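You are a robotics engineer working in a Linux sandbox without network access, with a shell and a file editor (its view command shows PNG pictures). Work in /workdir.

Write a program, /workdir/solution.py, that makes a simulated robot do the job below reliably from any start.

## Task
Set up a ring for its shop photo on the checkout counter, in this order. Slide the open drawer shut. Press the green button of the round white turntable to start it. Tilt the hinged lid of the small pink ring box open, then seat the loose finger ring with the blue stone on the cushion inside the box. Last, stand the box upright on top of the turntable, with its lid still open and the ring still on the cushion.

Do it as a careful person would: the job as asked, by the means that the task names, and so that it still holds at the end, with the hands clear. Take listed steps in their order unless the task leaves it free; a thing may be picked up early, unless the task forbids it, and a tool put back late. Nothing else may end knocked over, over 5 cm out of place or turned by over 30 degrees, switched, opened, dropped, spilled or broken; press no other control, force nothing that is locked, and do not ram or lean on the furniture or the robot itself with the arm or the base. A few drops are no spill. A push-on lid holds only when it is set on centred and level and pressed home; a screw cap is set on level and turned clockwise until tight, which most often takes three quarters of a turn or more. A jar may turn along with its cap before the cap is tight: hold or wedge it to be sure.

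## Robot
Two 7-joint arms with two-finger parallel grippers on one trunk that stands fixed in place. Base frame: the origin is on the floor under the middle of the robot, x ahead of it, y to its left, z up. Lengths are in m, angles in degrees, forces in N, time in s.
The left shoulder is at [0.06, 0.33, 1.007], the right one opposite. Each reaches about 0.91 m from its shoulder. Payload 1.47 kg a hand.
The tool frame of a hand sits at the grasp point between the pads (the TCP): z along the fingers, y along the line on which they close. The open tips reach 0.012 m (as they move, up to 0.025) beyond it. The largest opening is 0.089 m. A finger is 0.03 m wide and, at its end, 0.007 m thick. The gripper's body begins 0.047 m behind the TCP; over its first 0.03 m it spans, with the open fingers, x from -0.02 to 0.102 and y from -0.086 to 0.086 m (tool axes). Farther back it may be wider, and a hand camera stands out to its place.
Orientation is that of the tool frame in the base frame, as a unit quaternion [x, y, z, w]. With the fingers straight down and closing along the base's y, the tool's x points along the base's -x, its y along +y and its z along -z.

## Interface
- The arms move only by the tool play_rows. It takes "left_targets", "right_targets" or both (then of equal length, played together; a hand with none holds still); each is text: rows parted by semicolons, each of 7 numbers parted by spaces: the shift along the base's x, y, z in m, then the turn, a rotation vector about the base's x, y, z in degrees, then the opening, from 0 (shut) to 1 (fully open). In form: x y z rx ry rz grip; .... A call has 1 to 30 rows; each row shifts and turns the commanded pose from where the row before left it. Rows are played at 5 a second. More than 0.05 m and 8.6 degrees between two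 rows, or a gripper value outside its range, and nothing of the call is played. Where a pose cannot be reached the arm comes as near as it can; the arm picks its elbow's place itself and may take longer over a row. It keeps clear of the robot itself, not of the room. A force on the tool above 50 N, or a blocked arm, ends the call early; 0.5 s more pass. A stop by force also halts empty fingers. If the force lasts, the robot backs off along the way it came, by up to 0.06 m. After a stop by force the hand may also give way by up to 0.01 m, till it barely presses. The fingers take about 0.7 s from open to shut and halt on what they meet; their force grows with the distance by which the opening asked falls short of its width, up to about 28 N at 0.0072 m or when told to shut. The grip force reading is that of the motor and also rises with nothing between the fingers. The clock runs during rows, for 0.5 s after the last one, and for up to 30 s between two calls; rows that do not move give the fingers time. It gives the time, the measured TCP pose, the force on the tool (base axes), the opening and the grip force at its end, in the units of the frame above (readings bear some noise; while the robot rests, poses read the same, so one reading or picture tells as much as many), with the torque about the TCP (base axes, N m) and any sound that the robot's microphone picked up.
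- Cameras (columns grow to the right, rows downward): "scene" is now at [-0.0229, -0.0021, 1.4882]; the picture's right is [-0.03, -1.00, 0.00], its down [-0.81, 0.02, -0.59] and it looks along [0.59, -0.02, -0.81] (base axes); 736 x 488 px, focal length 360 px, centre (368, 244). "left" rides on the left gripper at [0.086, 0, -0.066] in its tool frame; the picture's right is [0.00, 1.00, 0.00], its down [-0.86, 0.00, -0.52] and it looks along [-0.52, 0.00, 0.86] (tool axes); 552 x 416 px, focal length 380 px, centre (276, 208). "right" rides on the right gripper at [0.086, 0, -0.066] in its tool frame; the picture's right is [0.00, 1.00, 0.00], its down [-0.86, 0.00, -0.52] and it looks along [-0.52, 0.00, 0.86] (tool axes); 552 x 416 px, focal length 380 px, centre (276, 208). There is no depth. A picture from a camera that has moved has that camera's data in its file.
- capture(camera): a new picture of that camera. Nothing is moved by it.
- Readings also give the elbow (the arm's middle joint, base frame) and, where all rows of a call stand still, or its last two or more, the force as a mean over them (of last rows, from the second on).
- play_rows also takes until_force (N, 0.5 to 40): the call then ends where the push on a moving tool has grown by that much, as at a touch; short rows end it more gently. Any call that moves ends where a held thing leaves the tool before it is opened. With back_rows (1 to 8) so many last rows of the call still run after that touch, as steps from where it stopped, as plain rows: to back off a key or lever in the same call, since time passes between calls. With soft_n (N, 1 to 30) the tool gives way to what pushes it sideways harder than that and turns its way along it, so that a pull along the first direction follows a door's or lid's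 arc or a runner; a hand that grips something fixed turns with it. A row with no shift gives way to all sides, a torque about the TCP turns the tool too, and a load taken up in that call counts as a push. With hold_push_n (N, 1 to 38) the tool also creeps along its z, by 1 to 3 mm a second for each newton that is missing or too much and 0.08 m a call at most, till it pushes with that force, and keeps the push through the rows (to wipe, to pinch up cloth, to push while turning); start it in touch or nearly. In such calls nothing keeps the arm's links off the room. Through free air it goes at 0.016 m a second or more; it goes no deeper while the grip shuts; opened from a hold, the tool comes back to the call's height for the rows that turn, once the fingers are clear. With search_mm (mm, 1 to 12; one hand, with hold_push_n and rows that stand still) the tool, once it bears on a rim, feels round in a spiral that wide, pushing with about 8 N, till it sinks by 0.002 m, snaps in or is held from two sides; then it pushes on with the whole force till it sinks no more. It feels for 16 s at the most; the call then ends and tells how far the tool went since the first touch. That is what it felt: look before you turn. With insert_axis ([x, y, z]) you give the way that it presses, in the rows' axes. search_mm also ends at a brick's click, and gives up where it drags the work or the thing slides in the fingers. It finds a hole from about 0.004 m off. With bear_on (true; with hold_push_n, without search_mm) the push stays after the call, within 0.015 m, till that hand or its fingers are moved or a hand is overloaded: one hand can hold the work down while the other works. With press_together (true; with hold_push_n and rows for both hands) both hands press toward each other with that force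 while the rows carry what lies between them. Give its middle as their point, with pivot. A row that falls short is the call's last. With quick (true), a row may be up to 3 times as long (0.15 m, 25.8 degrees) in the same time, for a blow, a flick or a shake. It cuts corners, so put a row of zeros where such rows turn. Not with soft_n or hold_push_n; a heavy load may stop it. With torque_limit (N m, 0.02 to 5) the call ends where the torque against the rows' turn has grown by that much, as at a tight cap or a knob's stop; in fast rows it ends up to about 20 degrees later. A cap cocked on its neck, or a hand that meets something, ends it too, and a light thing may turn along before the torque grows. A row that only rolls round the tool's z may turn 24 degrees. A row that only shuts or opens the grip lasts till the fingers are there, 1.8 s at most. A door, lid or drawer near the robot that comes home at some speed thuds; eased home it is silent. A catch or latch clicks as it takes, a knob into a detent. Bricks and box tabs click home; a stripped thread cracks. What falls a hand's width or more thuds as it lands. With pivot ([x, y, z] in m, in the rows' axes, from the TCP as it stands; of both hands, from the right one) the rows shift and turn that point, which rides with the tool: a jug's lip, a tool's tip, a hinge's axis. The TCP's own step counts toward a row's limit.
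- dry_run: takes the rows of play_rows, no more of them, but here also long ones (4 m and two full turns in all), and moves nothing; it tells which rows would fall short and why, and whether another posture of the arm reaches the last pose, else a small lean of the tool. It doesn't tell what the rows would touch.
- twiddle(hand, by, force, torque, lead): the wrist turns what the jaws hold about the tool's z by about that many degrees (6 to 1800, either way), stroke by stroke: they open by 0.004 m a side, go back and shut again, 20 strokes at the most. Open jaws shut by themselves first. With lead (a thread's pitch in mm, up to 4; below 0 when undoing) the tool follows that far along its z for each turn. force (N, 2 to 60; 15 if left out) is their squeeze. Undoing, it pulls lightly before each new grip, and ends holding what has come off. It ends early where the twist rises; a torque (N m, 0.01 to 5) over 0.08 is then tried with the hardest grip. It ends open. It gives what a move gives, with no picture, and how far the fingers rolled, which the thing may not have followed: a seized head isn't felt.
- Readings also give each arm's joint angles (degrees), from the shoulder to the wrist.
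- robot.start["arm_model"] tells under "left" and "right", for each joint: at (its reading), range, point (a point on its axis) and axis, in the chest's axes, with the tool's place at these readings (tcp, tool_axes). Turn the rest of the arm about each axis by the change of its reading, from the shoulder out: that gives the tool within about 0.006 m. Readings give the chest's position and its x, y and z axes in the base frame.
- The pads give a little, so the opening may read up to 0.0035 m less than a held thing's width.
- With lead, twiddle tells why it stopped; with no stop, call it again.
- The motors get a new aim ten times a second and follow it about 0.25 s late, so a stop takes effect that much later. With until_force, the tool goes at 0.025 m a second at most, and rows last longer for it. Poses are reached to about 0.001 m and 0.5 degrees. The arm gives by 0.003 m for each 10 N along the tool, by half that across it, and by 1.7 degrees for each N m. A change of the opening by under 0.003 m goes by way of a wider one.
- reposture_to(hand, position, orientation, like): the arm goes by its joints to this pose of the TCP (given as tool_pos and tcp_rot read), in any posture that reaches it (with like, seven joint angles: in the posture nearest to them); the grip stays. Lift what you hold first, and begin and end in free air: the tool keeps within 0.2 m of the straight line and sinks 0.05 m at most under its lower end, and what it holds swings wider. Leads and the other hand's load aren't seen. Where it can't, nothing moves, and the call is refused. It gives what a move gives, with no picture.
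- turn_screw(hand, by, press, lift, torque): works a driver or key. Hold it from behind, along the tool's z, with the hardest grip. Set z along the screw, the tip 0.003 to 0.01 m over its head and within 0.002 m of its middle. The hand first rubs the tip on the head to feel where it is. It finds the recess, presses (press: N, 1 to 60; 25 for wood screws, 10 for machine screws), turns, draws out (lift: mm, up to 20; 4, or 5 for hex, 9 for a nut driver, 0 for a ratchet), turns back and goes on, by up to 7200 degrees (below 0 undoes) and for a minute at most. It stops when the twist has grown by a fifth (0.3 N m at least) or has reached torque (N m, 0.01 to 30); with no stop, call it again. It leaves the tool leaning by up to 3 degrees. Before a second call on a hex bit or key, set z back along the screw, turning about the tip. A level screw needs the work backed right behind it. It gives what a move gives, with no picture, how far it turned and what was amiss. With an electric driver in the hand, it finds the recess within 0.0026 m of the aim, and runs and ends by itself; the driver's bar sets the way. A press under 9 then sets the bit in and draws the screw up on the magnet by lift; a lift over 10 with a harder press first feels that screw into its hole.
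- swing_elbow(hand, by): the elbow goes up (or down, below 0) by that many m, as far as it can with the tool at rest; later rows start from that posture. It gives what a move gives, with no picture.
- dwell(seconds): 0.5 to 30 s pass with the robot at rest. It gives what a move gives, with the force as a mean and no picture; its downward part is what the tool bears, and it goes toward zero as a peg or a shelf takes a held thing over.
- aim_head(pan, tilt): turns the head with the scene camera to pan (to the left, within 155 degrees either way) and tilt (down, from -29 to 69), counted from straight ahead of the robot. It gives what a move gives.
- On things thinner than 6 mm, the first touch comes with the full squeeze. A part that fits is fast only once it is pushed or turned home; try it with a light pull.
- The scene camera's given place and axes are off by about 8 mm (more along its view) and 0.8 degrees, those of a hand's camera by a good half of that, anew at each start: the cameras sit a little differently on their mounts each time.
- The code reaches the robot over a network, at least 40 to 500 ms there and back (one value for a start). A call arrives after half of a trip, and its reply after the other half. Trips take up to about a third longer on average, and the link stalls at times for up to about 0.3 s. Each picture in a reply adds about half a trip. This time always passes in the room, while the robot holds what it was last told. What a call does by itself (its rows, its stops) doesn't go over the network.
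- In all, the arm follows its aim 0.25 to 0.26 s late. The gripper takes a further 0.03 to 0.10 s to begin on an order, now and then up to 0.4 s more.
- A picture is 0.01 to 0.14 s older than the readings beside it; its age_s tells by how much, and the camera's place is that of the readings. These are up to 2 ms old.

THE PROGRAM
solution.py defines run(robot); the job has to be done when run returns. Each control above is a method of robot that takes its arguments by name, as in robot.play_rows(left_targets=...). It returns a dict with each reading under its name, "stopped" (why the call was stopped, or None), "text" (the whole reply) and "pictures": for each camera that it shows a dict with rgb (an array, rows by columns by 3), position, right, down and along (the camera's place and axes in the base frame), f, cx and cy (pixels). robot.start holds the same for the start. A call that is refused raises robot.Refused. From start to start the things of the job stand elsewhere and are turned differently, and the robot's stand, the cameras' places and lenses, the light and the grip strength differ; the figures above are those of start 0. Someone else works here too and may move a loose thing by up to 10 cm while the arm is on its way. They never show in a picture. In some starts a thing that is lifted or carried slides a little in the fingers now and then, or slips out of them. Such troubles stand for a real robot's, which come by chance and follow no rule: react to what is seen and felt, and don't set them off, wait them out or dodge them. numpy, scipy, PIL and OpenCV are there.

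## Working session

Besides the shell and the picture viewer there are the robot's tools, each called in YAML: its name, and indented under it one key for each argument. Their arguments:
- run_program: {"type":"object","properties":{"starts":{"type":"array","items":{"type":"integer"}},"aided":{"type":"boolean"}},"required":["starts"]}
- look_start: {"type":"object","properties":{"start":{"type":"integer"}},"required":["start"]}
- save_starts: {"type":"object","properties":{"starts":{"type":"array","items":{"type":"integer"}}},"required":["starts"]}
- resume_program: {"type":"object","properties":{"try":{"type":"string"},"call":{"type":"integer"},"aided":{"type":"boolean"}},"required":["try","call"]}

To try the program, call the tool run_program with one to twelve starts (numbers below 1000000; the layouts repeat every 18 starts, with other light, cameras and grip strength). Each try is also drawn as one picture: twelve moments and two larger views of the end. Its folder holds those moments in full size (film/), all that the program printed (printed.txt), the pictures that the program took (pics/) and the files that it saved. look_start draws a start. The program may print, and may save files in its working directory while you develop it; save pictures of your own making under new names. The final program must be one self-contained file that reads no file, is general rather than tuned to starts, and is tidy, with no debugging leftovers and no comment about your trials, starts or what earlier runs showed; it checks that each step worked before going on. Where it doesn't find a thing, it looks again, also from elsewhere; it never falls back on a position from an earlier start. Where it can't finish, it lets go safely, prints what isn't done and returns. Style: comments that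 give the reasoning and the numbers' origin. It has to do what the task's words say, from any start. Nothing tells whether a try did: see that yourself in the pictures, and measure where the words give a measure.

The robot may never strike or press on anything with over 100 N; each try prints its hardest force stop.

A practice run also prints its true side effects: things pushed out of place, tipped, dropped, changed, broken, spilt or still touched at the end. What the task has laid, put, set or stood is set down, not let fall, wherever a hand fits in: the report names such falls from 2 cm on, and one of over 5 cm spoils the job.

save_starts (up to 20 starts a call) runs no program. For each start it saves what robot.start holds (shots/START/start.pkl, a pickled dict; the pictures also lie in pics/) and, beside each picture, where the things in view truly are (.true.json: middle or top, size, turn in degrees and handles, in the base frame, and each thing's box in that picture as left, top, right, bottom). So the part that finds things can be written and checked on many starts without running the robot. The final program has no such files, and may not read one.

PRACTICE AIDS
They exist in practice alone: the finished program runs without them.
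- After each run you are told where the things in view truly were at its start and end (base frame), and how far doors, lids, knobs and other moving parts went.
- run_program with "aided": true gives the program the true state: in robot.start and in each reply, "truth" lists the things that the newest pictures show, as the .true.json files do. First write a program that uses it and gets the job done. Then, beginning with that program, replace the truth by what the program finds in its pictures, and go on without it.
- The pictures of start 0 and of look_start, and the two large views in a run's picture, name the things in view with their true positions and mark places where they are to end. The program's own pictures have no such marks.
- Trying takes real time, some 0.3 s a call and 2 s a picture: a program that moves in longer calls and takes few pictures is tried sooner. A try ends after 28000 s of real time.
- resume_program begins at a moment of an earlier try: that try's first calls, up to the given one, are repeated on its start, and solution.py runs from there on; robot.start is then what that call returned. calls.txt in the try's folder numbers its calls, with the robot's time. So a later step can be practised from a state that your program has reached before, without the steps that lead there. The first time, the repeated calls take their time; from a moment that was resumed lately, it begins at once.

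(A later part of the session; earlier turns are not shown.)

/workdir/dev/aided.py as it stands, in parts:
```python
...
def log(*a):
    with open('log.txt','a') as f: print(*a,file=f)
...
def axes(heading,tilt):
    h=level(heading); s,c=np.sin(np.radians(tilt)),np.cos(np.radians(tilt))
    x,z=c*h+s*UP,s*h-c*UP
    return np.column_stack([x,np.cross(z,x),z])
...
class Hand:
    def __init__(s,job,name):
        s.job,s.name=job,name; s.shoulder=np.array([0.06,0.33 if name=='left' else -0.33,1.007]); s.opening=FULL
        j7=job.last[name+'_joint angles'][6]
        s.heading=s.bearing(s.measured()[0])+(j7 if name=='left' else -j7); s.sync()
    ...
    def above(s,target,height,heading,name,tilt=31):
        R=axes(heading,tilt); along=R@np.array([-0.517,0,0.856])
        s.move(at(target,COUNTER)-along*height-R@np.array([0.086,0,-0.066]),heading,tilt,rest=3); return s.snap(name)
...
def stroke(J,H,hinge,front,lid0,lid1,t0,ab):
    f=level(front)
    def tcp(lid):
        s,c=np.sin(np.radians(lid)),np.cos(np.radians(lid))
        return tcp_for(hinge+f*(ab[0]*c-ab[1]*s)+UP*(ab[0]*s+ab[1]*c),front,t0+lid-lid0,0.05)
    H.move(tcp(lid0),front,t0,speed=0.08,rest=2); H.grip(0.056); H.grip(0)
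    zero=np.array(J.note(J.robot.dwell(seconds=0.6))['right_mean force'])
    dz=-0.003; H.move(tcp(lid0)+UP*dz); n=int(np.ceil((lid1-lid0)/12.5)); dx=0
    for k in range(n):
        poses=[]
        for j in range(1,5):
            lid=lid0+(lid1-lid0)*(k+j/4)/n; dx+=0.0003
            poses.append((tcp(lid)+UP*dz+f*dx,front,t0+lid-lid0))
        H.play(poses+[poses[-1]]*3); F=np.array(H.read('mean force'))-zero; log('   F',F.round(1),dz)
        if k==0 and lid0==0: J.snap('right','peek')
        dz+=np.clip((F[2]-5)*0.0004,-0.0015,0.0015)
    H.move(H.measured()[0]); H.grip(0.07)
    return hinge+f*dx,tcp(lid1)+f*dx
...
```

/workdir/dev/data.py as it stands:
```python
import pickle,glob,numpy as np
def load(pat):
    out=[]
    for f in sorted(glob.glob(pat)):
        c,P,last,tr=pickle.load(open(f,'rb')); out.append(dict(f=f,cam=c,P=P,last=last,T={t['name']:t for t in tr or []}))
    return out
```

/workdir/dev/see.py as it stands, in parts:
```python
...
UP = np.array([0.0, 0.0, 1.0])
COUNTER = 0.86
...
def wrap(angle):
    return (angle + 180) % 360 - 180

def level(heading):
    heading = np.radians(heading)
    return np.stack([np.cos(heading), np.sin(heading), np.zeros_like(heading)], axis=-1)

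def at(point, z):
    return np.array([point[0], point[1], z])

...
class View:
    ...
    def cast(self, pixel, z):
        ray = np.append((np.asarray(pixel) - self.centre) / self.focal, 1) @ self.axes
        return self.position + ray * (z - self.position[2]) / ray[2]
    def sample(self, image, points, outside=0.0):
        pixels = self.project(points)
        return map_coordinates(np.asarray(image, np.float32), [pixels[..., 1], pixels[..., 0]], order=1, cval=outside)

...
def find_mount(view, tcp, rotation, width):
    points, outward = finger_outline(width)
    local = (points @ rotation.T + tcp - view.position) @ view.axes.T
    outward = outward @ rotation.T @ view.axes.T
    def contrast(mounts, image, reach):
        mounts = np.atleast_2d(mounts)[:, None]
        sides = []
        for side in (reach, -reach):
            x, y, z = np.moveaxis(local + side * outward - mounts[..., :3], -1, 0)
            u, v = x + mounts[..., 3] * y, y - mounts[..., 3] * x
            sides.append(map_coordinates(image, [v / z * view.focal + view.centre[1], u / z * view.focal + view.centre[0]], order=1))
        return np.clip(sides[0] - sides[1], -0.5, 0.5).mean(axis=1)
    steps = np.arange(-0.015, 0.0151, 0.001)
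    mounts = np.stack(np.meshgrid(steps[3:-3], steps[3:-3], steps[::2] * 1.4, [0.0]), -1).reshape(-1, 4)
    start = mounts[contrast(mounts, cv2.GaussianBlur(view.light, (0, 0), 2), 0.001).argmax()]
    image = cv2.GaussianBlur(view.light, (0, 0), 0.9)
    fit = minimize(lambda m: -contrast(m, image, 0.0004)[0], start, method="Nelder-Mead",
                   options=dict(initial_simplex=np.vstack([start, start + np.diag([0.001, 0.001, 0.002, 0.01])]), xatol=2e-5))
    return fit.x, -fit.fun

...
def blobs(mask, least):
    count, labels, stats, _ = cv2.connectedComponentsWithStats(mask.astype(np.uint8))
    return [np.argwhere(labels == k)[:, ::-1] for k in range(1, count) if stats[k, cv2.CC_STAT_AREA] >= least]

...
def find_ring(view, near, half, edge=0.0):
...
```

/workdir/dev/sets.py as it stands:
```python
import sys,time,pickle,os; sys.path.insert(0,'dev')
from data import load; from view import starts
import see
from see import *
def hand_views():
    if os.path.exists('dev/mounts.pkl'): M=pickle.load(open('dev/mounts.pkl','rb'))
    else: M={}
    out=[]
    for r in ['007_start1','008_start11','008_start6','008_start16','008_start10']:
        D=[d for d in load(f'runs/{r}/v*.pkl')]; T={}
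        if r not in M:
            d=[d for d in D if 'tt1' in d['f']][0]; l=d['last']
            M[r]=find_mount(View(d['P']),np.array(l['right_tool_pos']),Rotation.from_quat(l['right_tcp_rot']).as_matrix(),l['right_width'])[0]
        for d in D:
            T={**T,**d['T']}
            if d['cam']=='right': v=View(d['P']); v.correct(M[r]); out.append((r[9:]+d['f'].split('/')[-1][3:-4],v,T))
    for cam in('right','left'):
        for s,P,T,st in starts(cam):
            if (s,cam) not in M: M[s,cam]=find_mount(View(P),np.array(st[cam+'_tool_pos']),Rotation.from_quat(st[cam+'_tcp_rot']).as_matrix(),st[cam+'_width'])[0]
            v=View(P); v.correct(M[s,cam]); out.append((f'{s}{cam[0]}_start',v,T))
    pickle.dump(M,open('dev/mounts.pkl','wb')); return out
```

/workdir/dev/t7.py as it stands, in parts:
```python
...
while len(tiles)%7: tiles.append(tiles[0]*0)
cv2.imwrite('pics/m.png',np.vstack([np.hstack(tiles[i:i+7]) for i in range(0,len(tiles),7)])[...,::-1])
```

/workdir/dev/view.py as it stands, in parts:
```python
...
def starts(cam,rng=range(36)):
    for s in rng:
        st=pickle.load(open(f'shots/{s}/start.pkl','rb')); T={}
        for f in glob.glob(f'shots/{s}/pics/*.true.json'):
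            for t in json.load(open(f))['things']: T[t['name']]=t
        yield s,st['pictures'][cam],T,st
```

```bash
cd /workdir && cat >> dev/see.py <<'E'

BOX_WIDTH, BOX_DEPTH, BASE_HEIGHT, HINGE_HEIGHT, LID_HEIGHT, BOX_ROUNDING = 0.050, 0.052, 0.022, 0.023, 0.0184, 0.0058
class Box:
    def __init__(self, centre, front, lid):
        self.centre, self.front, self.lid = centre, front, lid
        self.ahead, self.side = level(front), level(front + 90)
        self.hinge = centre - self.ahead * BOX_DEPTH / 2 + UP * HINGE_HEIGHT
    def on_lid(self, along, up, lid=None):
        angle = np.radians(self.lid if lid is None else lid)
        return self.hinge + self.ahead * (along * np.cos(angle) - up * np.sin(angle)) + UP * (along * np.sin(angle) + up * np.cos(angle))
    def corners(self, inset=0.0):
        outline = [self.on_lid(along, up) for along in (inset, BOX_DEPTH - inset) for up in (inset, LID_HEIGHT - inset)]
        outline += [self.centre + self.ahead * along + UP * up for along in (inset - BOX_DEPTH / 2, BOX_DEPTH / 2 - inset) for up in (inset, BASE_HEIGHT - inset)]
        across = self.side * (BOX_WIDTH / 2 - inset)
        return np.concatenate([outline + across, outline - across])

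def pink_mask(view):
    mask = cv2.morphologyEx((view.pink > 0.17).astype(np.uint8), cv2.MORPH_OPEN, np.ones((3, 3)))
    return mask

def find_box(view, floor=COUNTER):
    mask = pink_mask(view)
    pixel = (view.position[2] - floor) / view.focal
    least = (0.014 / pixel) ** 2
    solid = np.zeros_like(mask)
    for pixels in blobs(mask, least):
        if np.median(view.pink[pixels[:, 1], pixels[:, 0]]) > 0.21:
            solid[pixels[:, 1], pixels[:, 0]] = 1
    gap = int(0.008 / pixel) + 1
    directions = level(np.arange(0, 360, 7.5))[:, :2]
    fits = []
    for pixels in blobs(cv2.dilate(solid, np.ones((gap, gap))), least):
        pixels = pixels[solid[pixels[:, 1], pixels[:, 0]] > 0]
        middle = view.cast(pixels.mean(axis=0), floor + 0.03)
        extent = ((pixels - view.centre) @ directions.T).max(axis=0) + 0.3
        normals = np.column_stack([directions, -extent / view.focal]) @ view.axes
        normals /= np.linalg.norm(normals, axis=1, keepdims=True)
        def misfit(p):
            box = Box(at(p, floor), p[2], p[3] if len(p)>3 else 0)
            return 1000 * (((box.corners(BOX_ROUNDING) - view.position) @ normals.T).max(axis=0) + BOX_ROUNDING)
        guesses = [[*middle[:2], front] for front in (0, 45, 90, 135)] + [[*middle[:2], front, lid] for front in range(0, 360, 60) for lid in (50, 95)]
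        for guess in guesses:
            fit = least_squares(misfit, guess, x_scale=[0.001, 0.001, 2, 2][:len(guess)], loss="soft_l1", f_scale=0.5, max_nfev=25)
            fits.append((np.abs(fit.fun).mean(), Box(at(fit.x, floor), fit.x[2], fit.x[3] if len(guess)>3 else 0)))
    return sorted(fits,key=lambda f:f[0])
E
cat > dev/t9.py <<'E'
from sets import *
for n,v,T in hand_views():
    k=n.split('_')[1]
    if k in('ring','ringhover'):
        r=T['blue solitaire ring']; c=np.array(r['centre'])-level(r['yaw']-90)*.002; plan,s,g=find_ring(v,c,.03); b=np.unravel_index(s.argmax(),s.shape)
        A=np.arange(0,360,5.); bl=v.sample(v.blue-v.red,plan[b]+level(A)*np.array([.012,.013,.014,.015])[:,None,None]).mean(0)
        print(n,'ring',((plan[b]-c)*1000).round(1)[:2],round(s[b],2),'stone',wrap(A[bl.argmax()]-r['yaw']+90),round(bl.max()-np.median(bl),2))
    if k not in('box','boxnear','boxset','half','open','open45','look0','look1','carryhover','seated') or 'ring box' not in T: continue
    t=time.time(); F=find_box(v); b=T['ring box']; lid=T['pink ring box lid']['now']
    if not F: print(n,'none'); continue
    e,B=F[0]; alt=[f[0] for f in F if abs(wrap((f[1].front-B.front)*(2 if lid<5 else 1)))>30]
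    cl=[f[0] for f in F if f[1].lid==0]
    print(n,round(e,2),'alt',round(min(alt+[9]),2),'closed',round(cl[0],2),((B.centre-b['centre'])*1000).round(1)[:2],round(wrap(B.front-b['yaw']+90),1),'lid',round(B.lid,1),lid,round(time.time()-t,1))
E
time python3 dev/t9.py
```

```text
1_look0 none
1_look1 3.53 alt 3.79 closed 9.3 [180.2 138.8] -27.3 lid 101.9 -0.0 0.3
1_box 0.1 alt 0.55 closed 0.1 [0.7 0.5] 0.1 lid 0.2 -0.0 0.2
1_boxnear 0.3 alt 0.43 closed 0.36 [-0.2  0.5] 179.5 lid 1.1 -0.0 0.2
1_boxset 0.16 alt 0.51 closed 0.22 [0.3 0.1] -179.5 lid -1.2 0.0 0.2
1_open45 0.15 alt 1.72 closed 4.21 [0.4 0.7] 0.3 lid 86.6 86.0 0.3
1_open 0.21 alt 5.76 closed 12.42 [0.3 0.5] -0.2 lid 85.9 86.0 0.3
1_ring ring [1.5 0.5] 0.57 stone 1.0 0.45
1_ringhover ring [1.5 1.5] 0.62 stone -4.0 0.6
1_seated 0.49 alt 5.79 closed 11.91 [0.1 0.4] 1.3 lid 83.3 86.0 0.3
1_carryhover 0.17 alt 1.76 closed 4.38 [0.7 0.5] 0.3 lid 86.3 86.0 0.2
11_look0 0.29 alt 0.58 closed 0.29 [1.1 0.8] 0.9 lid -1.2 -0.0 0.3
11_look1 2.78 alt 4.77 closed 11.88 [109.  401.1] -103.3 lid 153.6 -0.0 0.3
11_box 0.09 alt 0.54 closed 0.1 [ 0.5 -0. ] -179.9 lid 0.5 -0.0 0.2
11_boxnear 0.18 alt 0.6 closed 0.21 [-1.2 -1.7] 179.9 lid 0.6 -0.0 0.2
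11_boxset 0.17 alt 0.56 closed 0.21 [ 0.6 -0.1] -0.1 lid -1.5 0.1 0.2
11_half 0.26 alt 1.61 closed 3.77 [ 1.  -0.3] -0.2 lid 52.2 53.2 0.3
11_open45 0.12 alt 2.56 closed 8.1 [0.  0.6] 0.6 lid 91.7 91.7 0.3
11_open 0.25 alt 6.2 closed 12.87 [ 0.2 -0. ] 0.1 lid 90.3 91.7 0.3
11_ring ring [1.5 1. ] 0.53 stone -2.0 0.49
11_ringhover ring [1.5 1. ] 0.61 stone -2.0 0.54
11_seated 0.33 alt 6.41 closed 12.65 [-0.1  0.2] 0.2 lid 89.6 91.7 0.3
11_carryhover 0.13 alt 2.55 closed 7.47 [-0.1  0.7] 0.5 lid 91.5 91.7 0.3
6_look0 0.26 alt 0.53 closed 0.28 [ 1.2 -0.2] -179.7 lid -1.4 -0.0 0.2
6_look1 0.4 alt 0.56 closed 0.41 [1.3 0.7] 0.4 lid 0.7 -0.0 0.5
6_box 0.12 alt 0.53 closed 0.13 [ 1.  -0.3] -179.7 lid 0.8 -0.0 0.3
6_boxnear 0.21 alt 0.47 closed 0.22 [ 1.3 -0.6] 0.1 lid -0.5 -0.0 0.3
6_boxset 0.2 alt 0.53 closed 0.25 [-0.1 -0.7] -0.7 lid -1.8 -0.0 0.2
6_half 0.3 alt 1.67 closed 3.83 [ 0.7 -0.5] -0.3 lid 54.3 55.4 0.3
6_open45 0.16 alt 2.55 closed 8.86 [1.1 0.5] -0.0 lid 94.6 94.8 0.3
6_open 0.34 alt 9 closed 13.46 [0.8 0. ] -1.0 lid 95.1 94.8 0.3
6_ring ring [ 2.  -0.5] 0.49 stone 5.0 0.16
6_ringhover ring [ 1.5 -1. ] 0.66 stone -110.0 0.08
6_seated 0.35 alt 9 closed 13.28 [ 0.9 -0.4] -0.9 lid 97.0 94.9 0.3
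6_carryhover 0.2 alt 1.94 closed 11.57 [ 0.8 -0. ] -0.1 lid 94.5 94.9 0.3
16_look0 3.33 alt 4.2 closed 5.28 [-3.2 -1.5] 82.3 lid -25.6 -0.0 0.3
16_look1 0.21 alt 0.41 closed 0.32 [-0.7 -1. ] -0.8 lid 3.6 -0.0 0.5
16_box 0.12 alt 0.5 closed 0.21 [ 0.4 -0.9] 179.8 lid -1.9 -0.0 0.5
16_boxnear 0.2 alt 0.33 closed 0.25 [-0.5 -0.1] 179.9 lid -1.0 -0.0 0.5
16_boxset 0.17 alt 0.54 closed 0.22 [-0.2 -1.3] -0.5 lid -1.8 -0.0 0.2
16_half 0.31 alt 1.68 closed 4.01 [ 0.2 -0.9] 0.4 lid 56.5 57.2 0.2
16_open45 0.15 alt 2.61 closed 9.24 [-0.7 -0.5] 0.2 lid 93.8 94.9 0.3
16_open 0.23 alt 9 closed 13.29 [-0.7 -1. ] 0.1 lid 92.8 94.9 0.2
16_ring ring [ 0.5 -1. ] 0.42 stone 0.0 0.34
16_ringhover ring [ 1.  -1.5] 0.65 stone 5.0 0.26
16_seated 0.4 alt 6.73 closed 13.32 [-0.7 -1.3] -0.8 lid 97.0 95.0 0.3
16_carryhover 0.18 alt 2.09 closed 11.45 [-0.5 -0.9] -0.2 lid 93.9 95.0 0.3
10_look0 0.24 alt 0.5 closed 0.25 [0.2 0.8] 179.8 lid -1.3 -0.0 0.2
10_look1 0.19 alt 0.5 closed 0.3 [-0.3  0.2] -179.5 lid -3.0 -0.0 0.5
10_box 0.1 alt 0.49 closed 0.12 [ 0.4 -0.1] -179.9 lid -0.7 -0.0 0.2
10_boxnear 0.09 alt 0.51 closed 0.26 [-0.5 -0.3] -0.4 lid -2.8 -0.0 0.2
10_boxset 0.13 alt 0.49 closed 0.19 [-0.4 -0. ] -0.5 lid -1.7 0.0 0.2
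10_half 0.25 alt 1.85 closed 4.1 [ 0.4 -0.6] -0.1 lid 57.3 57.7 0.2
10_open45 0.12 alt 2.52 closed 8.83 [-0.4  0.2] 0.2 lid 92.7 94.0 0.3
10_open 0.22 alt 6.39 closed 13.12 [ 0.1 -0.2] -0.1 lid 92.5 94.0 0.3
10_ring ring [0.5 0.5] 0.54 stone 3.0 0.52
10_ringhover ring [ 1.5 -0.5] 0.64 stone 3.0 0.82
10_seated 0.3 alt 6.68 closed 13.13 [-0.5 -0.2] 0.3 lid 94.6 94.0 0.3
10_carryhover 0.12 alt 2.02 closed 11.2 [-0.4 -0.2] 0.1 lid 93.2 94.0 0.2
real	0m23.685s
user	0m23.292s
sys	0m5.797s
```

```bash
cd /workdir && cat > dev/t10.py <<'E'
from sets import *
tiles=[]
def wood(v):
    im=cv2.GaussianBlur(v.rgb.astype('f4'),(0,0),1.2)+6
    warm=np.log(im[...,0]/im[...,1]); plain=(v.pink>-0.09)&(v.pink<0.15)
    ref=np.percentile(warm[plain],80)
    return plain&(warm>.45*ref),ref
V=[(n,v) for n,v,T in hand_views() if n in('11_look0','11_look1','11_look2','6_look1','6_tt1','16_look1','16_box','1_look2','1_ring','10_look0','11_ring','11_tt1','29r_start','33l_start','2r_start','8l_start')]
V+=[(str(s),View(P)) for s,P,T,_ in starts('scene',[2,11,29,33])]
for n,v in V:
    m,ref=wood(v); im=v.rgb.copy(); im[~m]=im[~m]*[.4,1,.4]+[0,0,0]; im[~m,1]=np.maximum(im[~m,1],110)
    t=cv2.resize(im,(368,277)); cv2.putText(t,f'{n} {ref:.2f}',(2,14),0,.5,(255,255,0)); tiles.append(t)
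cv2.imwrite('pics/m.png',np.vstack([np.hstack(tiles[i:i+5]) for i in range(0,len(tiles),5)])[...,::-1])
E
python3 dev/t10.py
```

```text
(no output)
```

View /workdir/pics/m.png

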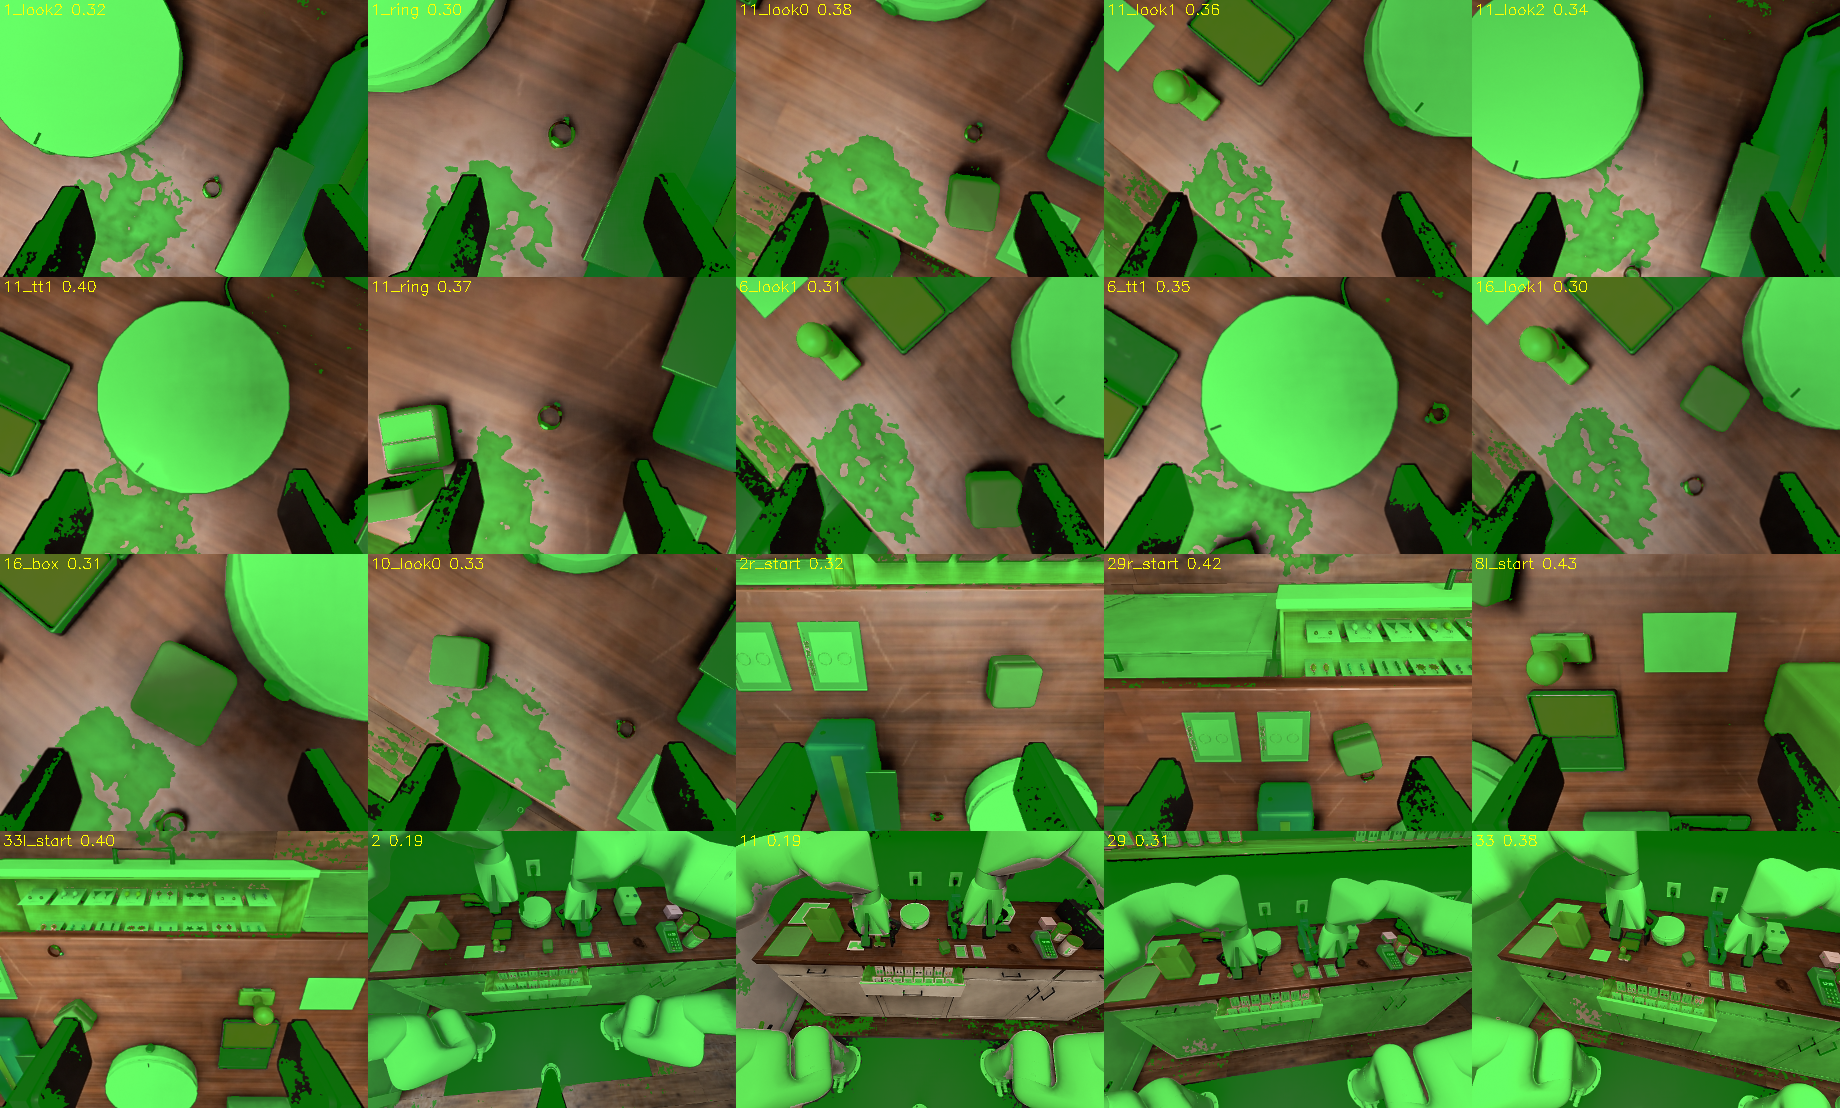

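```bash
cd /workdir && cat > dev/final.py <<'E'
"""Set up a ring for its shop photo.

Shut the drawer, start the turntable, open the ring box, seat the ring and stand the box on the
turntable. The head camera gives the rough layout; the right hand's camera measures each thing just
before it is touched. The right arm does the work while the left one stays out of the way.

Lengths are in m, angles in degrees, forces in N. A heading is an angle about the base's z, from x.
"""
from collections import namedtuple

import cv2
import numpy as np
from scipy.ndimage import map_coordinates
from scipy.optimize import least_squares, minimize
from scipy.spatial.transform import Rotation

UP = np.array([0.0, 0.0, 1.0])

# Heights and sizes of the shop's things, as measured on them. The cameras give no depth, so these
# turn pixels into places; where each thing stands is always taken from the pictures.
COUNTER = 0.86
SLAB = 0.03              # thickness of the counter top
OVERHANG = 0.018         # of the counter top, over the shut drawer's front
DRAWER_RIM = 0.82
PLATE_TOP = 0.91
PLATE_RADIUS = 0.098
BUTTON_HEIGHT = 0.88
BOX_WIDTH = 0.050        # along the hinge
BOX_DEPTH = 0.052
BASE_HEIGHT = 0.022      # the cushion is flush with the top of the base
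HINGE_HEIGHT = 0.023
LID_HEIGHT = 0.0184
BOX_ROUNDING = 0.0058
LID_STOP = 95
RING_RADIUS = 0.010      # to the middle of the band
RING_MIDDLE = 0.004      # height at which the band shows when the ring lies flat

# The robot, from its description and its arm model.
FULL = 0.0888                                  # the largest opening
FINGER = 0.015                                 # half a finger's width
CAMERA = np.array([0.086, 0.0, -0.066])        # in the tool frame
CAMERA_TILT = 31                               # the tool's tilt at which the camera looks straight down
SHOULDERS = {"left": np.array([0.06, 0.33, 1.007]), "right": np.array([0.06, -0.33, 1.007])}

# With the TCP this high the fingertips clear the open lid (0.935) and the rubber stamp (0.938).
TRAVEL = 0.98
# Camera heights over the counter. From WIDE the fingers clear everything on it; CLOSE gives 0.5 mm a pixel.
WIDE, CLOSE = 0.30, 0.235
# Parked here the hands are off the counter and out of the head camera's view of the work.
PARKED = {"left": ([0.25, 0.50, 1.15], -60), "right": ([0.25, -0.42, 1.15], 90)}

Ring = namedtuple("Ring", "centre stone")


class Trouble(Exception):
    """A step of the job cannot be finished."""


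# ---------------------------------------------------------------------------------------- geometry

def wrap(angle):
    return (angle + 180) % 360 - 180


def level(heading):
    """The level unit vector with this heading."""
    heading = np.radians(heading)
    return np.stack([np.cos(heading), np.sin(heading), np.zeros_like(heading)], axis=-1)


def heading_of(vector):
    return np.degrees(np.arctan2(vector[1], vector[0]))


def at(point, z):
    return np.array([point[0], point[1], z])


def apart(points, point):
    """Distance as seen from above."""
    return np.linalg.norm((np.asarray(points) - point)[..., :2], axis=-1)


def grid(xs, ys, z):
    x, y = np.meshgrid(xs, ys, indexing="ij")
    return np.stack([x, y, np.full_like(x, z)], axis=-1)


def patch(centre, half, step):
    """A level square of points round a centre."""
    offsets = step * np.arange(-round(half / step), round(half / step) + 1)
    return grid(centre[0] + offsets, centre[1] + offsets, centre[2])


def radii(half, step):
    return np.linalg.norm(patch(np.zeros(3), half, step), axis=-1)


def tool_axes(heading, tilt):
    """The tool frame with level jaws, its camera side toward heading and the fingers tilted that way from straight down."""
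    ahead, sine, cosine = level(heading), np.sin(np.radians(tilt)), np.cos(np.radians(tilt))
    x, z = cosine * ahead + sine * UP, sine * ahead - cosine * UP
    return np.column_stack([x, np.cross(z, x), z])


def tip_reach(opening):
    """How far the fingertips lie beyond the TCP: they swing on 0.055 m links, from 0.012 m open to 0.025 m shut."""
    return np.sqrt(0.055 ** 2 - (opening / 2 - 0.009) ** 2) - 0.030


def tcp_for(tip, heading, tilt, opening, across=0.0):
    """The TCP that puts the fingertips' end, at the tool's x = across, on a point."""
    return tip - tool_axes(heading, tilt) @ [across, 0, tip_reach(opening)]


def hand_points(tcp, heading, tilt, opening):
    """Points on the fingers, which thicken to the body's span 0.06 m above their tips, and under the camera."""
    profile = [(0.0, 0.0), (0.007, 0.0), (0.014, 0.025), (0.028, 0.04), (0.042, 0.06)]
    points = [(x, side * (opening / 2 + out), tip_reach(opening) - back)
              for x in (-FINGER, 0, FINGER) for side in (-1, 1) for out, back in profile]
    points += [(x, y, -0.047) for x in (0.05, 0.075, 0.102) for y in (-0.025, 0.025)]
    return tcp + np.array(points) @ tool_axes(heading, tilt).T


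class Box:
    """The ring box: the middle of its underside, the heading of the side opposite the hinge, the lid's angle."""

    def __init__(self, centre, front, lid):
        self.centre, self.front, self.lid = centre, front, lid
        self.ahead, self.side = level(front), level(front + 90)
        self.hinge = centre - self.ahead * BOX_DEPTH / 2 + UP * HINGE_HEIGHT
        self.cushion = centre + UP * BASE_HEIGHT

    def lid_axes(self, lid):
        """From the hinge toward the lid's free edge, and from its rim toward its top."""
        sine, cosine = np.sin(np.radians(lid)), np.cos(np.radians(lid))
        return np.array([self.ahead * cosine + UP * sine, UP * cosine - self.ahead * sine])

    def corners(self, inset=0.0):
        lid = [(along, up) for along in (inset, BOX_DEPTH - inset) for up in (inset, LID_HEIGHT - inset)]
        base = [(along, up - HINGE_HEIGHT) for along in (inset, BOX_DEPTH - inset) for up in (inset, BASE_HEIGHT - inset)]
        outline = self.hinge + np.concatenate([lid @ self.lid_axes(self.lid), base @ self.lid_axes(0)])
        across = self.side * (BOX_WIDTH / 2 - inset)
        return np.concatenate([outline + across, outline - across])

    def distance(self, points):
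        """About how far points lie outside the box; below zero inside it."""
        offset = points - self.hinge
        beside = np.abs(offset @ self.side) - BOX_WIDTH / 2
        base = np.maximum(np.abs(offset @ self.ahead - BOX_DEPTH / 2) - BOX_DEPTH / 2, offset @ UP)
        half = np.array([BOX_DEPTH, LID_HEIGHT]) / 2
        lid = (np.abs(offset @ self.lid_axes(self.lid).T - half) - half).max(axis=-1)
        return np.maximum(beside, np.minimum(base, lid))


# ------------------------------------------------------------------------------------------ seeing

class View:
    """A picture with its camera. Colours are log ratios, which exposure and shadow hardly change."""

    def __init__(self, picture):
        self.axes = np.array([picture["right"], picture["down"], picture["along"]], float)
        self.position = np.array(picture["position"], float)
        self.focal = picture["f"]
        self.centre = np.array([picture["cx"], picture["cy"]]) - 0.5
        self.rgb = cv2.GaussianBlur(np.asarray(picture["rgb"], np.float32), (0, 0), 0.8)
        logs = np.log(self.rgb + 30)      # the offset keeps the grain of dark parts out of the ratios
        self.light = logs.mean(axis=2)
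        self.red = logs[..., 0] - logs[..., 1]
        self.blue = logs[..., 2] - logs[..., 1]
        self.white = self.light - 2 * np.abs(self.red)
        # Wood, its glare and grey things all lie near blue = -0.75 red; the box lies about 0.3 above that line.
        self.pink = self.blue + 0.75 * self.red
        self.pink -= np.median(self.pink)

    def project(self, points):
        local = (points - self.position) @ self.axes.T
        return local[..., :2] / np.maximum(local[..., 2:], 1e-3) * self.focal + self.centre

    def cast(self, pixel, z):
        """Where a pixel's ray meets the height z."""
        ray = np.append((pixel - self.centre) / self.focal, 1) @ self.axes
        return self.position + ray * (z - self.position[2]) / ray[2]

    def sample(self, image, points, outside=0.0):
        pixels = self.project(points)
        return map_coordinates(image, [pixels[..., 1], pixels[..., 0]], order=1, cval=outside)

    def pixel_size(self, z):
        return (self.position[2] - z) / self.focal


def mean_over(image, kernel):
    return cv2.filter2D(image.astype(np.float32), -1, (kernel / kernel.sum()).astype(np.float32))


def morph(image, operation, rows, columns):
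    return cv2.morphologyEx(image.astype(np.uint8), operation, np.ones((rows, columns), np.uint8))


def peak(score):
    return np.unravel_index(score.argmax(), score.shape)


def blobs(mask, least):
    """The (column, row) pixels of each connected part of at least that area."""
    count, labels, stats, _ = cv2.connectedComponentsWithStats(mask.astype(np.uint8))
    return [np.argwhere(labels == k)[:, ::-1] for k in range(1, count) if stats[k, cv2.CC_STAT_AREA] >= least]


def find_mount_error(view, tcp, rotation, opening):
    """How far the hand camera sits from its given place (camera axes), from where it sees the black fingertips.

    Returns the shift and the contrast across the fitted outline.
    """
    # Edges of a fingertip, measured on the gripper (tool frame, y from the pad), and the way out of the finger.
    edges = [((0.016, 0.0053, 0.0100), (0.016, 0.0025, 0.0100), 8, (0, 0, 1)),
             ((0.016, 0.0063, 0.0080), (0.016, 0.0063, -0.0040), 14, (0, 1, 0)),
             ((0.011, -0.0004, 0.0113), (-0.010, -0.0004, 0.0113), 14, (0, -1, 0)),
             ((-0.0135, -0.0004, 0.0073), (-0.0135, -0.0004, -0.0027), 8, (0, -1, 0))]
    points = np.concatenate([np.linspace(start, end, count) for start, end, count, _ in edges]) + [0, opening / 2, 0]
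    outward = np.concatenate([np.tile(way, (count, 1)) for _, _, count, way in edges])
    points, outward = (np.concatenate([half, half * [1, -1, 1]]) @ rotation.T for half in (points, outward))

    def contrast(shifts, image, reach):
        seen = tcp + points - (shifts @ view.axes)[..., None, :]
        return np.tanh(view.sample(image, seen + reach * outward) - view.sample(image, seen - reach * outward)).mean(axis=-1)

    # Three times the stated error of the mount, which is larger along the view.
    across, along = np.arange(-0.012, 0.0121, 0.001), np.arange(-0.021, 0.0211, 0.003)
    shifts = np.stack(np.meshgrid(across, across, along), axis=-1).reshape(-1, 3)
    start = shifts[contrast(shifts, cv2.GaussianBlur(view.light, (0, 0), 2), 0.001).argmax()]
    fit = minimize(lambda shift: -contrast(shift, view.light, 0.0004), start, method="Nelder-Mead",
                   options=dict(initial_simplex=np.vstack([start, start + 0.001 * np.eye(3)]), xatol=2e-5))
    return fit.x, -fit.fun


def find_counter_edge(view):
    """The x of the counter's front edge: the step from the pale cabinet to dark red wood."""
    xs = np.arange(0.2, 0.8, 0.002)
    woody = view.sample(3 * view.red - view.light, grid(xs, np.arange(-0.45, 0.5, 0.01), COUNTER - SLAB), np.nan)
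    step = np.convolve(np.median(np.nan_to_num(woody[10:] - woody[:-10]), axis=1), np.ones(9) / 9, "same")
    return xs[5 + step.argmax()] if step.max() > 0.4 else None


def find_open_drawer(view, edge):
    """The middle of the open drawer's front, from the yellow pine that shows before the counter; None if none shows."""
    xs, ys = edge - np.arange(0.025, 0.36, 0.003), np.arange(-0.6, 0.6, 0.003)
    blue = view.sample(view.blue, grid(xs, ys, DRAWER_RIM), np.nan)
    pine = morph(blue < np.nanpercentile(blue[:5], 70) - 0.12, cv2.MORPH_OPEN, 3, 3)
    across = np.nonzero(pine[:5].any(axis=0))[0]
    if len(across) < 12:
        return None
    depth = np.argmin(pine[:, across[0]:across[-1]].sum(axis=1) >= 4)
    return np.array([xs[depth] - 0.018, (ys[across[0]] + ys[across[-1]]) / 2, DRAWER_RIM])     # the front is 0.018 m thick


def find_button(view, turntable):
    """The green spot on the turntable's rim. The green keys of other devices lie much farther from it."""
    green = np.minimum(-view.red, -view.blue) > 0.13
    spots = [view.cast(pixels.mean(axis=0), BUTTON_HEIGHT) for pixels in sorted(blobs(green, 3), key=len, reverse=True)]
    return next((spot for spot in spots if abs(apart(spot, turntable) - PLATE_RADIUS) < 0.035), None)


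def spot_turntable(view, edge):
    """Roughly where the turntable and its button are: the best white disc that has a green spot on its rim."""
    plan = grid(np.arange(edge, edge + 0.7, 0.005), np.arange(-0.7, 0.7, 0.005), PLATE_TOP)
    white, r = view.sample(view.white, plan, np.median(view.white)), radii(0.15, 0.005)
    all_white = cv2.erode(cv2.blur(white, (5, 5)), (r < 0.075).astype(np.uint8))
    disc = all_white + mean_over(white, r < 0.1) - 2 * mean_over(white, (r > 0.105) & (r < 0.15))
    while disc.max() > 1.0:       # half of what white on this dark wood gives
        centre = plan[peak(disc)]
        button = find_button(view, centre)
        if button is not None:
            return centre, button
        disc[apart(plan, centre) < 0.1] = 0
    return None


def find_turntable(view, near):
    """The middle of the plate, from its rim in a picture from above."""
    plan, r = patch(at(near, PLATE_TOP), 0.2, 0.001), radii(0.105, 0.001) - PLATE_RADIUS
    white = view.sample(view.white, plan, np.median(view.white))
    rim = mean_over(white, (r > -0.005) & (r < 0)) - mean_over(white, (r > 0) & (r < 0.005))
    rim[apart(plan, near) > 0.095] = 0
    return plan[peak(rim)] if rim.max() > 0.4 else None


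def find_tick(view, turntable):
    """The heading of the black mark near the plate's rim."""
    headings = np.arange(360.0)
    light = view.sample(view.light, turntable + level(headings) * np.linspace(0.080, 0.090, 6)[:, None, None]).mean(axis=0)
    dark = np.minimum(np.roll(light, 7), np.roll(light, -7)) - light
    return headings[dark.argmax()] if dark.max() > 0.06 else None


def pink_parts(view, least):
    """The solid pink parts of a picture; the box's reflection in the varnish is paler and is left out."""
    mask = np.zeros(view.pink.shape, np.uint8)
    for columns, rows in (pixels.T for pixels in blobs(morph(view.pink > 0.17, cv2.MORPH_OPEN, 3, 3), least)):
        mask[rows, columns] = np.median(view.pink[rows, columns]) > 0.21
    return mask


def fit_box(view, pixels, floor):
    """The upright box whose outline fits these pixels best, and the mean misfit in mm.

    Each tangent to the pixels spans a plane with the camera, and the box has to touch all of those planes.
    """
    ways = level(np.arange(0, 360, 7.5))[:, :2]
    extent = ((pixels - view.centre) @ ways.T).max(axis=0) + 0.3
    normals = np.column_stack([ways, -extent / view.focal]) @ view.axes
    normals /= np.linalg.norm(normals, axis=1, keepdims=True)

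    def model(x, y, front, lid=0.0):
        return Box(np.array([x, y, floor]), front, lid)

    def misfit(pose):
        return 1000 * (((model(*pose).corners(BOX_ROUNDING) - view.position) @ normals.T).max(axis=0) + BOX_ROUNDING)

    x, y, _ = view.cast(pixels.mean(axis=0), floor + 0.03)
    guesses = [(x, y, front) for front in range(0, 180, 45)]
    guesses += [(x, y, front, lid) for front in range(0, 360, 60) for lid in (45, LID_STOP)]
    fits = [least_squares(misfit, guess, x_scale=[0.001, 0.001, 2, 2][:len(guess)], loss="soft_l1", f_scale=0.5, max_nfev=25)
            for guess in guesses]
    # A lid fitted as barely open only soaks up noise: such a box counts as shut.
    best = min((fit for fit in fits if len(fit.x) == 3 or 12 < fit.x[3] < LID_STOP + 12), key=lambda fit: np.abs(fit.fun).mean())
    return model(*best.x), np.abs(best.fun).mean()


def find_box(view, floor=COUNTER):
    """The ring box standing at the height floor. Other pink or red things don't have its size and shape."""
    pixel = view.pixel_size(floor)
    least, gap = (0.014 / pixel) ** 2, int(0.008 / pixel) + 1
    pink = pink_parts(view, least)
    groups = blobs(morph(pink, cv2.MORPH_DILATE, gap, gap), least)       # an open lid can show apart from the base
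    fits = [fit_box(view, group[pink[group[:, 1], group[:, 0]] > 0], floor) for group in groups]
    box, misfit = min(fits, key=lambda fit: fit[1], default=(None, np.inf))
    return box if misfit < 0.5 + 600 * pixel else None


def lid_gapes(view):
    """Whether the held lid has parted from the base: the cushion then shows as a band with pink above and below it."""
    pink = pink_parts(view, 2000)
    band = morph(pink, cv2.MORPH_CLOSE, 41, 1) > pink
    middle = int(view.centre[0])
    return np.count_nonzero(band[:, middle - 40:middle + 40].mean(axis=1) > 0.7) >= 5


def find_ring(view, near, half, possible=None):
    """The ring lying flat within half of a point: a thin, dark and golden circle on plain ground."""
    step = 0.001 if half > 0.06 else 0.0005
    plan = patch(near + UP * RING_MIDDLE, half + 0.021, step)
    light, blue = (view.sample(image, plan, np.nan) for image in (view.light, view.blue))
    # A black-hat keeps what is darker than its surroundings and thinner than 0.01 m, and so drops glare and shadow.
    disc = (radii(0.005, step) < 0.0051).astype(np.uint8)
    dark, gold = (cv2.morphologyEx(np.nan_to_num(image), cv2.MORPH_BLACKHAT, disc) for image in (light + blue, blue))
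    band = np.minimum(dark + 2 * gold, 0.8)
    offsets = patch(np.zeros(3), 0.021, step)
    r, sector = np.linalg.norm(offsets, axis=-1), np.arctan2(offsets[..., 1], offsets[..., 0]) // (np.pi / 4) % 8
    circle = np.exp(-((r - RING_RADIUS) / 0.0015) ** 2)
    # The weaker sectors count, so that a mere arc fails; the weakest may hold a highlight.
    score = np.sort([mean_over(band, circle * (sector == k)) for k in range(8)], axis=0)[1:6].mean(axis=0)
    score -= mean_over(band, (r > 0.016) & (r < 0.021)) + mean_over(band, r < 0.005) / 2
    score *= (mean_over(np.isfinite(light), r < 0.013) > 0.99) & (mean_over(gold, circle) > 0.05) & (apart(plan, near) < half)
    if possible:
        score *= possible(plan)
    if score.max() < 0.28:      # a ring scores about 0.5; wood grain and the edges of other things stay under 0.25
        return None
    centre, headings = plan[peak(score)], np.arange(0.0, 360, 5)
    stone = view.sample(view.blue - view.red, centre + level(headings) * np.linspace(0.012, 0.015, 4)[:, None, None])
    return Ring(centre - UP * RING_MIDDLE, headings[stone.mean(axis=0).argmax()])


def bare_wood(view, edge):
    """The pixels that show the bare counter."""
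    warm = np.log((view.rgb[..., 0] + 6) / (view.rgb[..., 1] + 6))        # a small offset, so shadows stay wood
    counter = view.sample(warm, grid(np.arange(edge, edge + 0.5, 0.01), np.arange(-0.7, 0.7, 0.01), COUNTER), np.nan)
    wood = (warm > 0.5 * np.nanpercentile(counter, 75)) & (view.pink > -0.09) & (view.pink < 0.15) & (view.rgb[..., 0] > 24)
    # Glare is pale like a thing, but fades into the wood without an edge.
    slope = sum(np.hypot(*np.gradient(cv2.GaussianBlur(image, (0, 0), 1))) for image in (view.light, 2 * view.red, 2 * view.blue))
    for columns, rows in (pixels.T for pixels in blobs(slope < 0.022, 1000)):
        wood[rows, columns] |= wood[rows, columns].mean() > 0.5
    return wood


class Space:
    """Where the hand may go. A point is free if some picture shows bare counter behind it."""

    MARGIN = 0.012      # more room than this is as good as any

    def __init__(self, edge, turntable):
        self.edge, self.turntable, self.views = edge, turntable, []

    def add(self, view, box=None, doubt=0.0):
        """Take in a picture whose camera may be off by doubt."""
        band = int(0.006 / view.pixel_size(COUNTER)) | 1
        free = morph(bare_wood(view, self.edge), cv2.MORPH_CLOSE, band, band)
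        # The turntable, the box and the thin ring are known by their shapes, so they needn't block what is above them.
        rim = self.turntable + level(np.arange(0.0, 360, 10)) * (PLATE_RADIUS + 0.012)
        known = [np.concatenate([rim, rim - UP * (PLATE_TOP - COUNTER)])] + ([box.corners(-0.004)] if box else [])
        for solid in known:
            cv2.fillConvexPoly(free, cv2.convexHull(view.project(solid).round().astype(np.int32)), 1)
        self.views.append((view, cv2.distanceTransform(free, cv2.DIST_L2, 3), doubt))

    def crowding(self, points, box=None, ring=None):
        """A cost that grows by 1 for each point that touches something, and by less for each that comes near."""
        room = np.where(points[:, 0] < self.edge + 0.02, self.MARGIN, 0.0)
        for view, distance, doubt in self.views:
            depth = (points - view.position) @ view.axes[2]
            room = np.maximum(room, view.sample(distance, points) * depth / view.focal - doubt)
        room = np.minimum(room, np.maximum(apart(points, self.turntable) - PLATE_RADIUS - 0.006, points[:, 2] - PLATE_TOP))
        if box:
            room = np.minimum(room, box.distance(points))
        if ring:
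            room = np.minimum(room, np.maximum(apart(points, ring.centre) - 0.015, points[:, 2] - ring.centre[2] - 0.006))
        return np.sum((1 - np.clip(room / self.MARGIN, 0, 1)) ** 2)


# ------------------------------------------------------------------------------------------ moving

class Hand:
    """One arm, with its jaws always level. Rows are relative, so the commanded pose is tracked here."""

    def __init__(self, robot, name, readings):
        self.robot, self.name, self.readings = robot, name, readings
        self.opening = FULL
        self.mount_error, self.mount_contrast = np.zeros(3), 0.0
        # The last joint tells which way round the wrist is wound, which the quaternion doesn't.
        roll = self.read("joint angles")[6]
        self.heading = self.bearing(self.read("tool_pos")) + (roll if name == "left" else -roll)
        self.take_measured_pose()

    def read(self, key):
        return np.array(self.readings[f"{self.name}_{key}"])

    def take_measured_pose(self):
        self.position, self.rotation = self.read("tool_pos"), Rotation.from_quat(self.read("tcp_rot")).as_matrix()
        self.heading += wrap(heading_of(self.rotation[:, 1]) - 90 - self.heading)
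        self.tilt = np.degrees(np.arctan2(self.rotation[2, 0], -self.rotation[2, 2]))

    def bearing(self, position):
        return heading_of(position - SHOULDERS[self.name])

    def reaches(self, position, heading, tilt):
        """Whether the wrist, 0.247 m behind the TCP and set off by 0.076 m, is 0.03 m inside its reach and clear of its roll's stop."""
        fingers = tool_axes(heading, tilt)[:, 2]
        wrist = position - 0.247 * fingers - SHOULDERS[self.name]
        stretch = np.hypot(np.linalg.norm(np.cross(wrist, fingers)) - 0.076, wrist @ fingers)
        return stretch < 0.618 and abs(wrap(heading - self.bearing(position))) < 155

    def play(self, poses, **options):
        """Go through (position, heading, tilt) poses, five a second. Returns why the arm stopped, or None."""
        for first in range(0, len(poses), 30):
            rows = []
            for position, heading, tilt in poses[first:first + 30]:
                rotation = tool_axes(heading, tilt)
                turn = Rotation.from_matrix(rotation @ self.rotation.T).as_rotvec(degrees=True)
                rows.append(" ".join(f"{value:.5f}" for value in (*(position - self.position), *turn, self.opening / FULL)))
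                self.position, self.rotation, self.heading, self.tilt = position, rotation, heading, tilt
            self.readings = self.robot.play_rows(**{f"{self.name}_targets": "; ".join(rows)}, **options)
            if self.readings["stopped"]:
                self.take_measured_pose()
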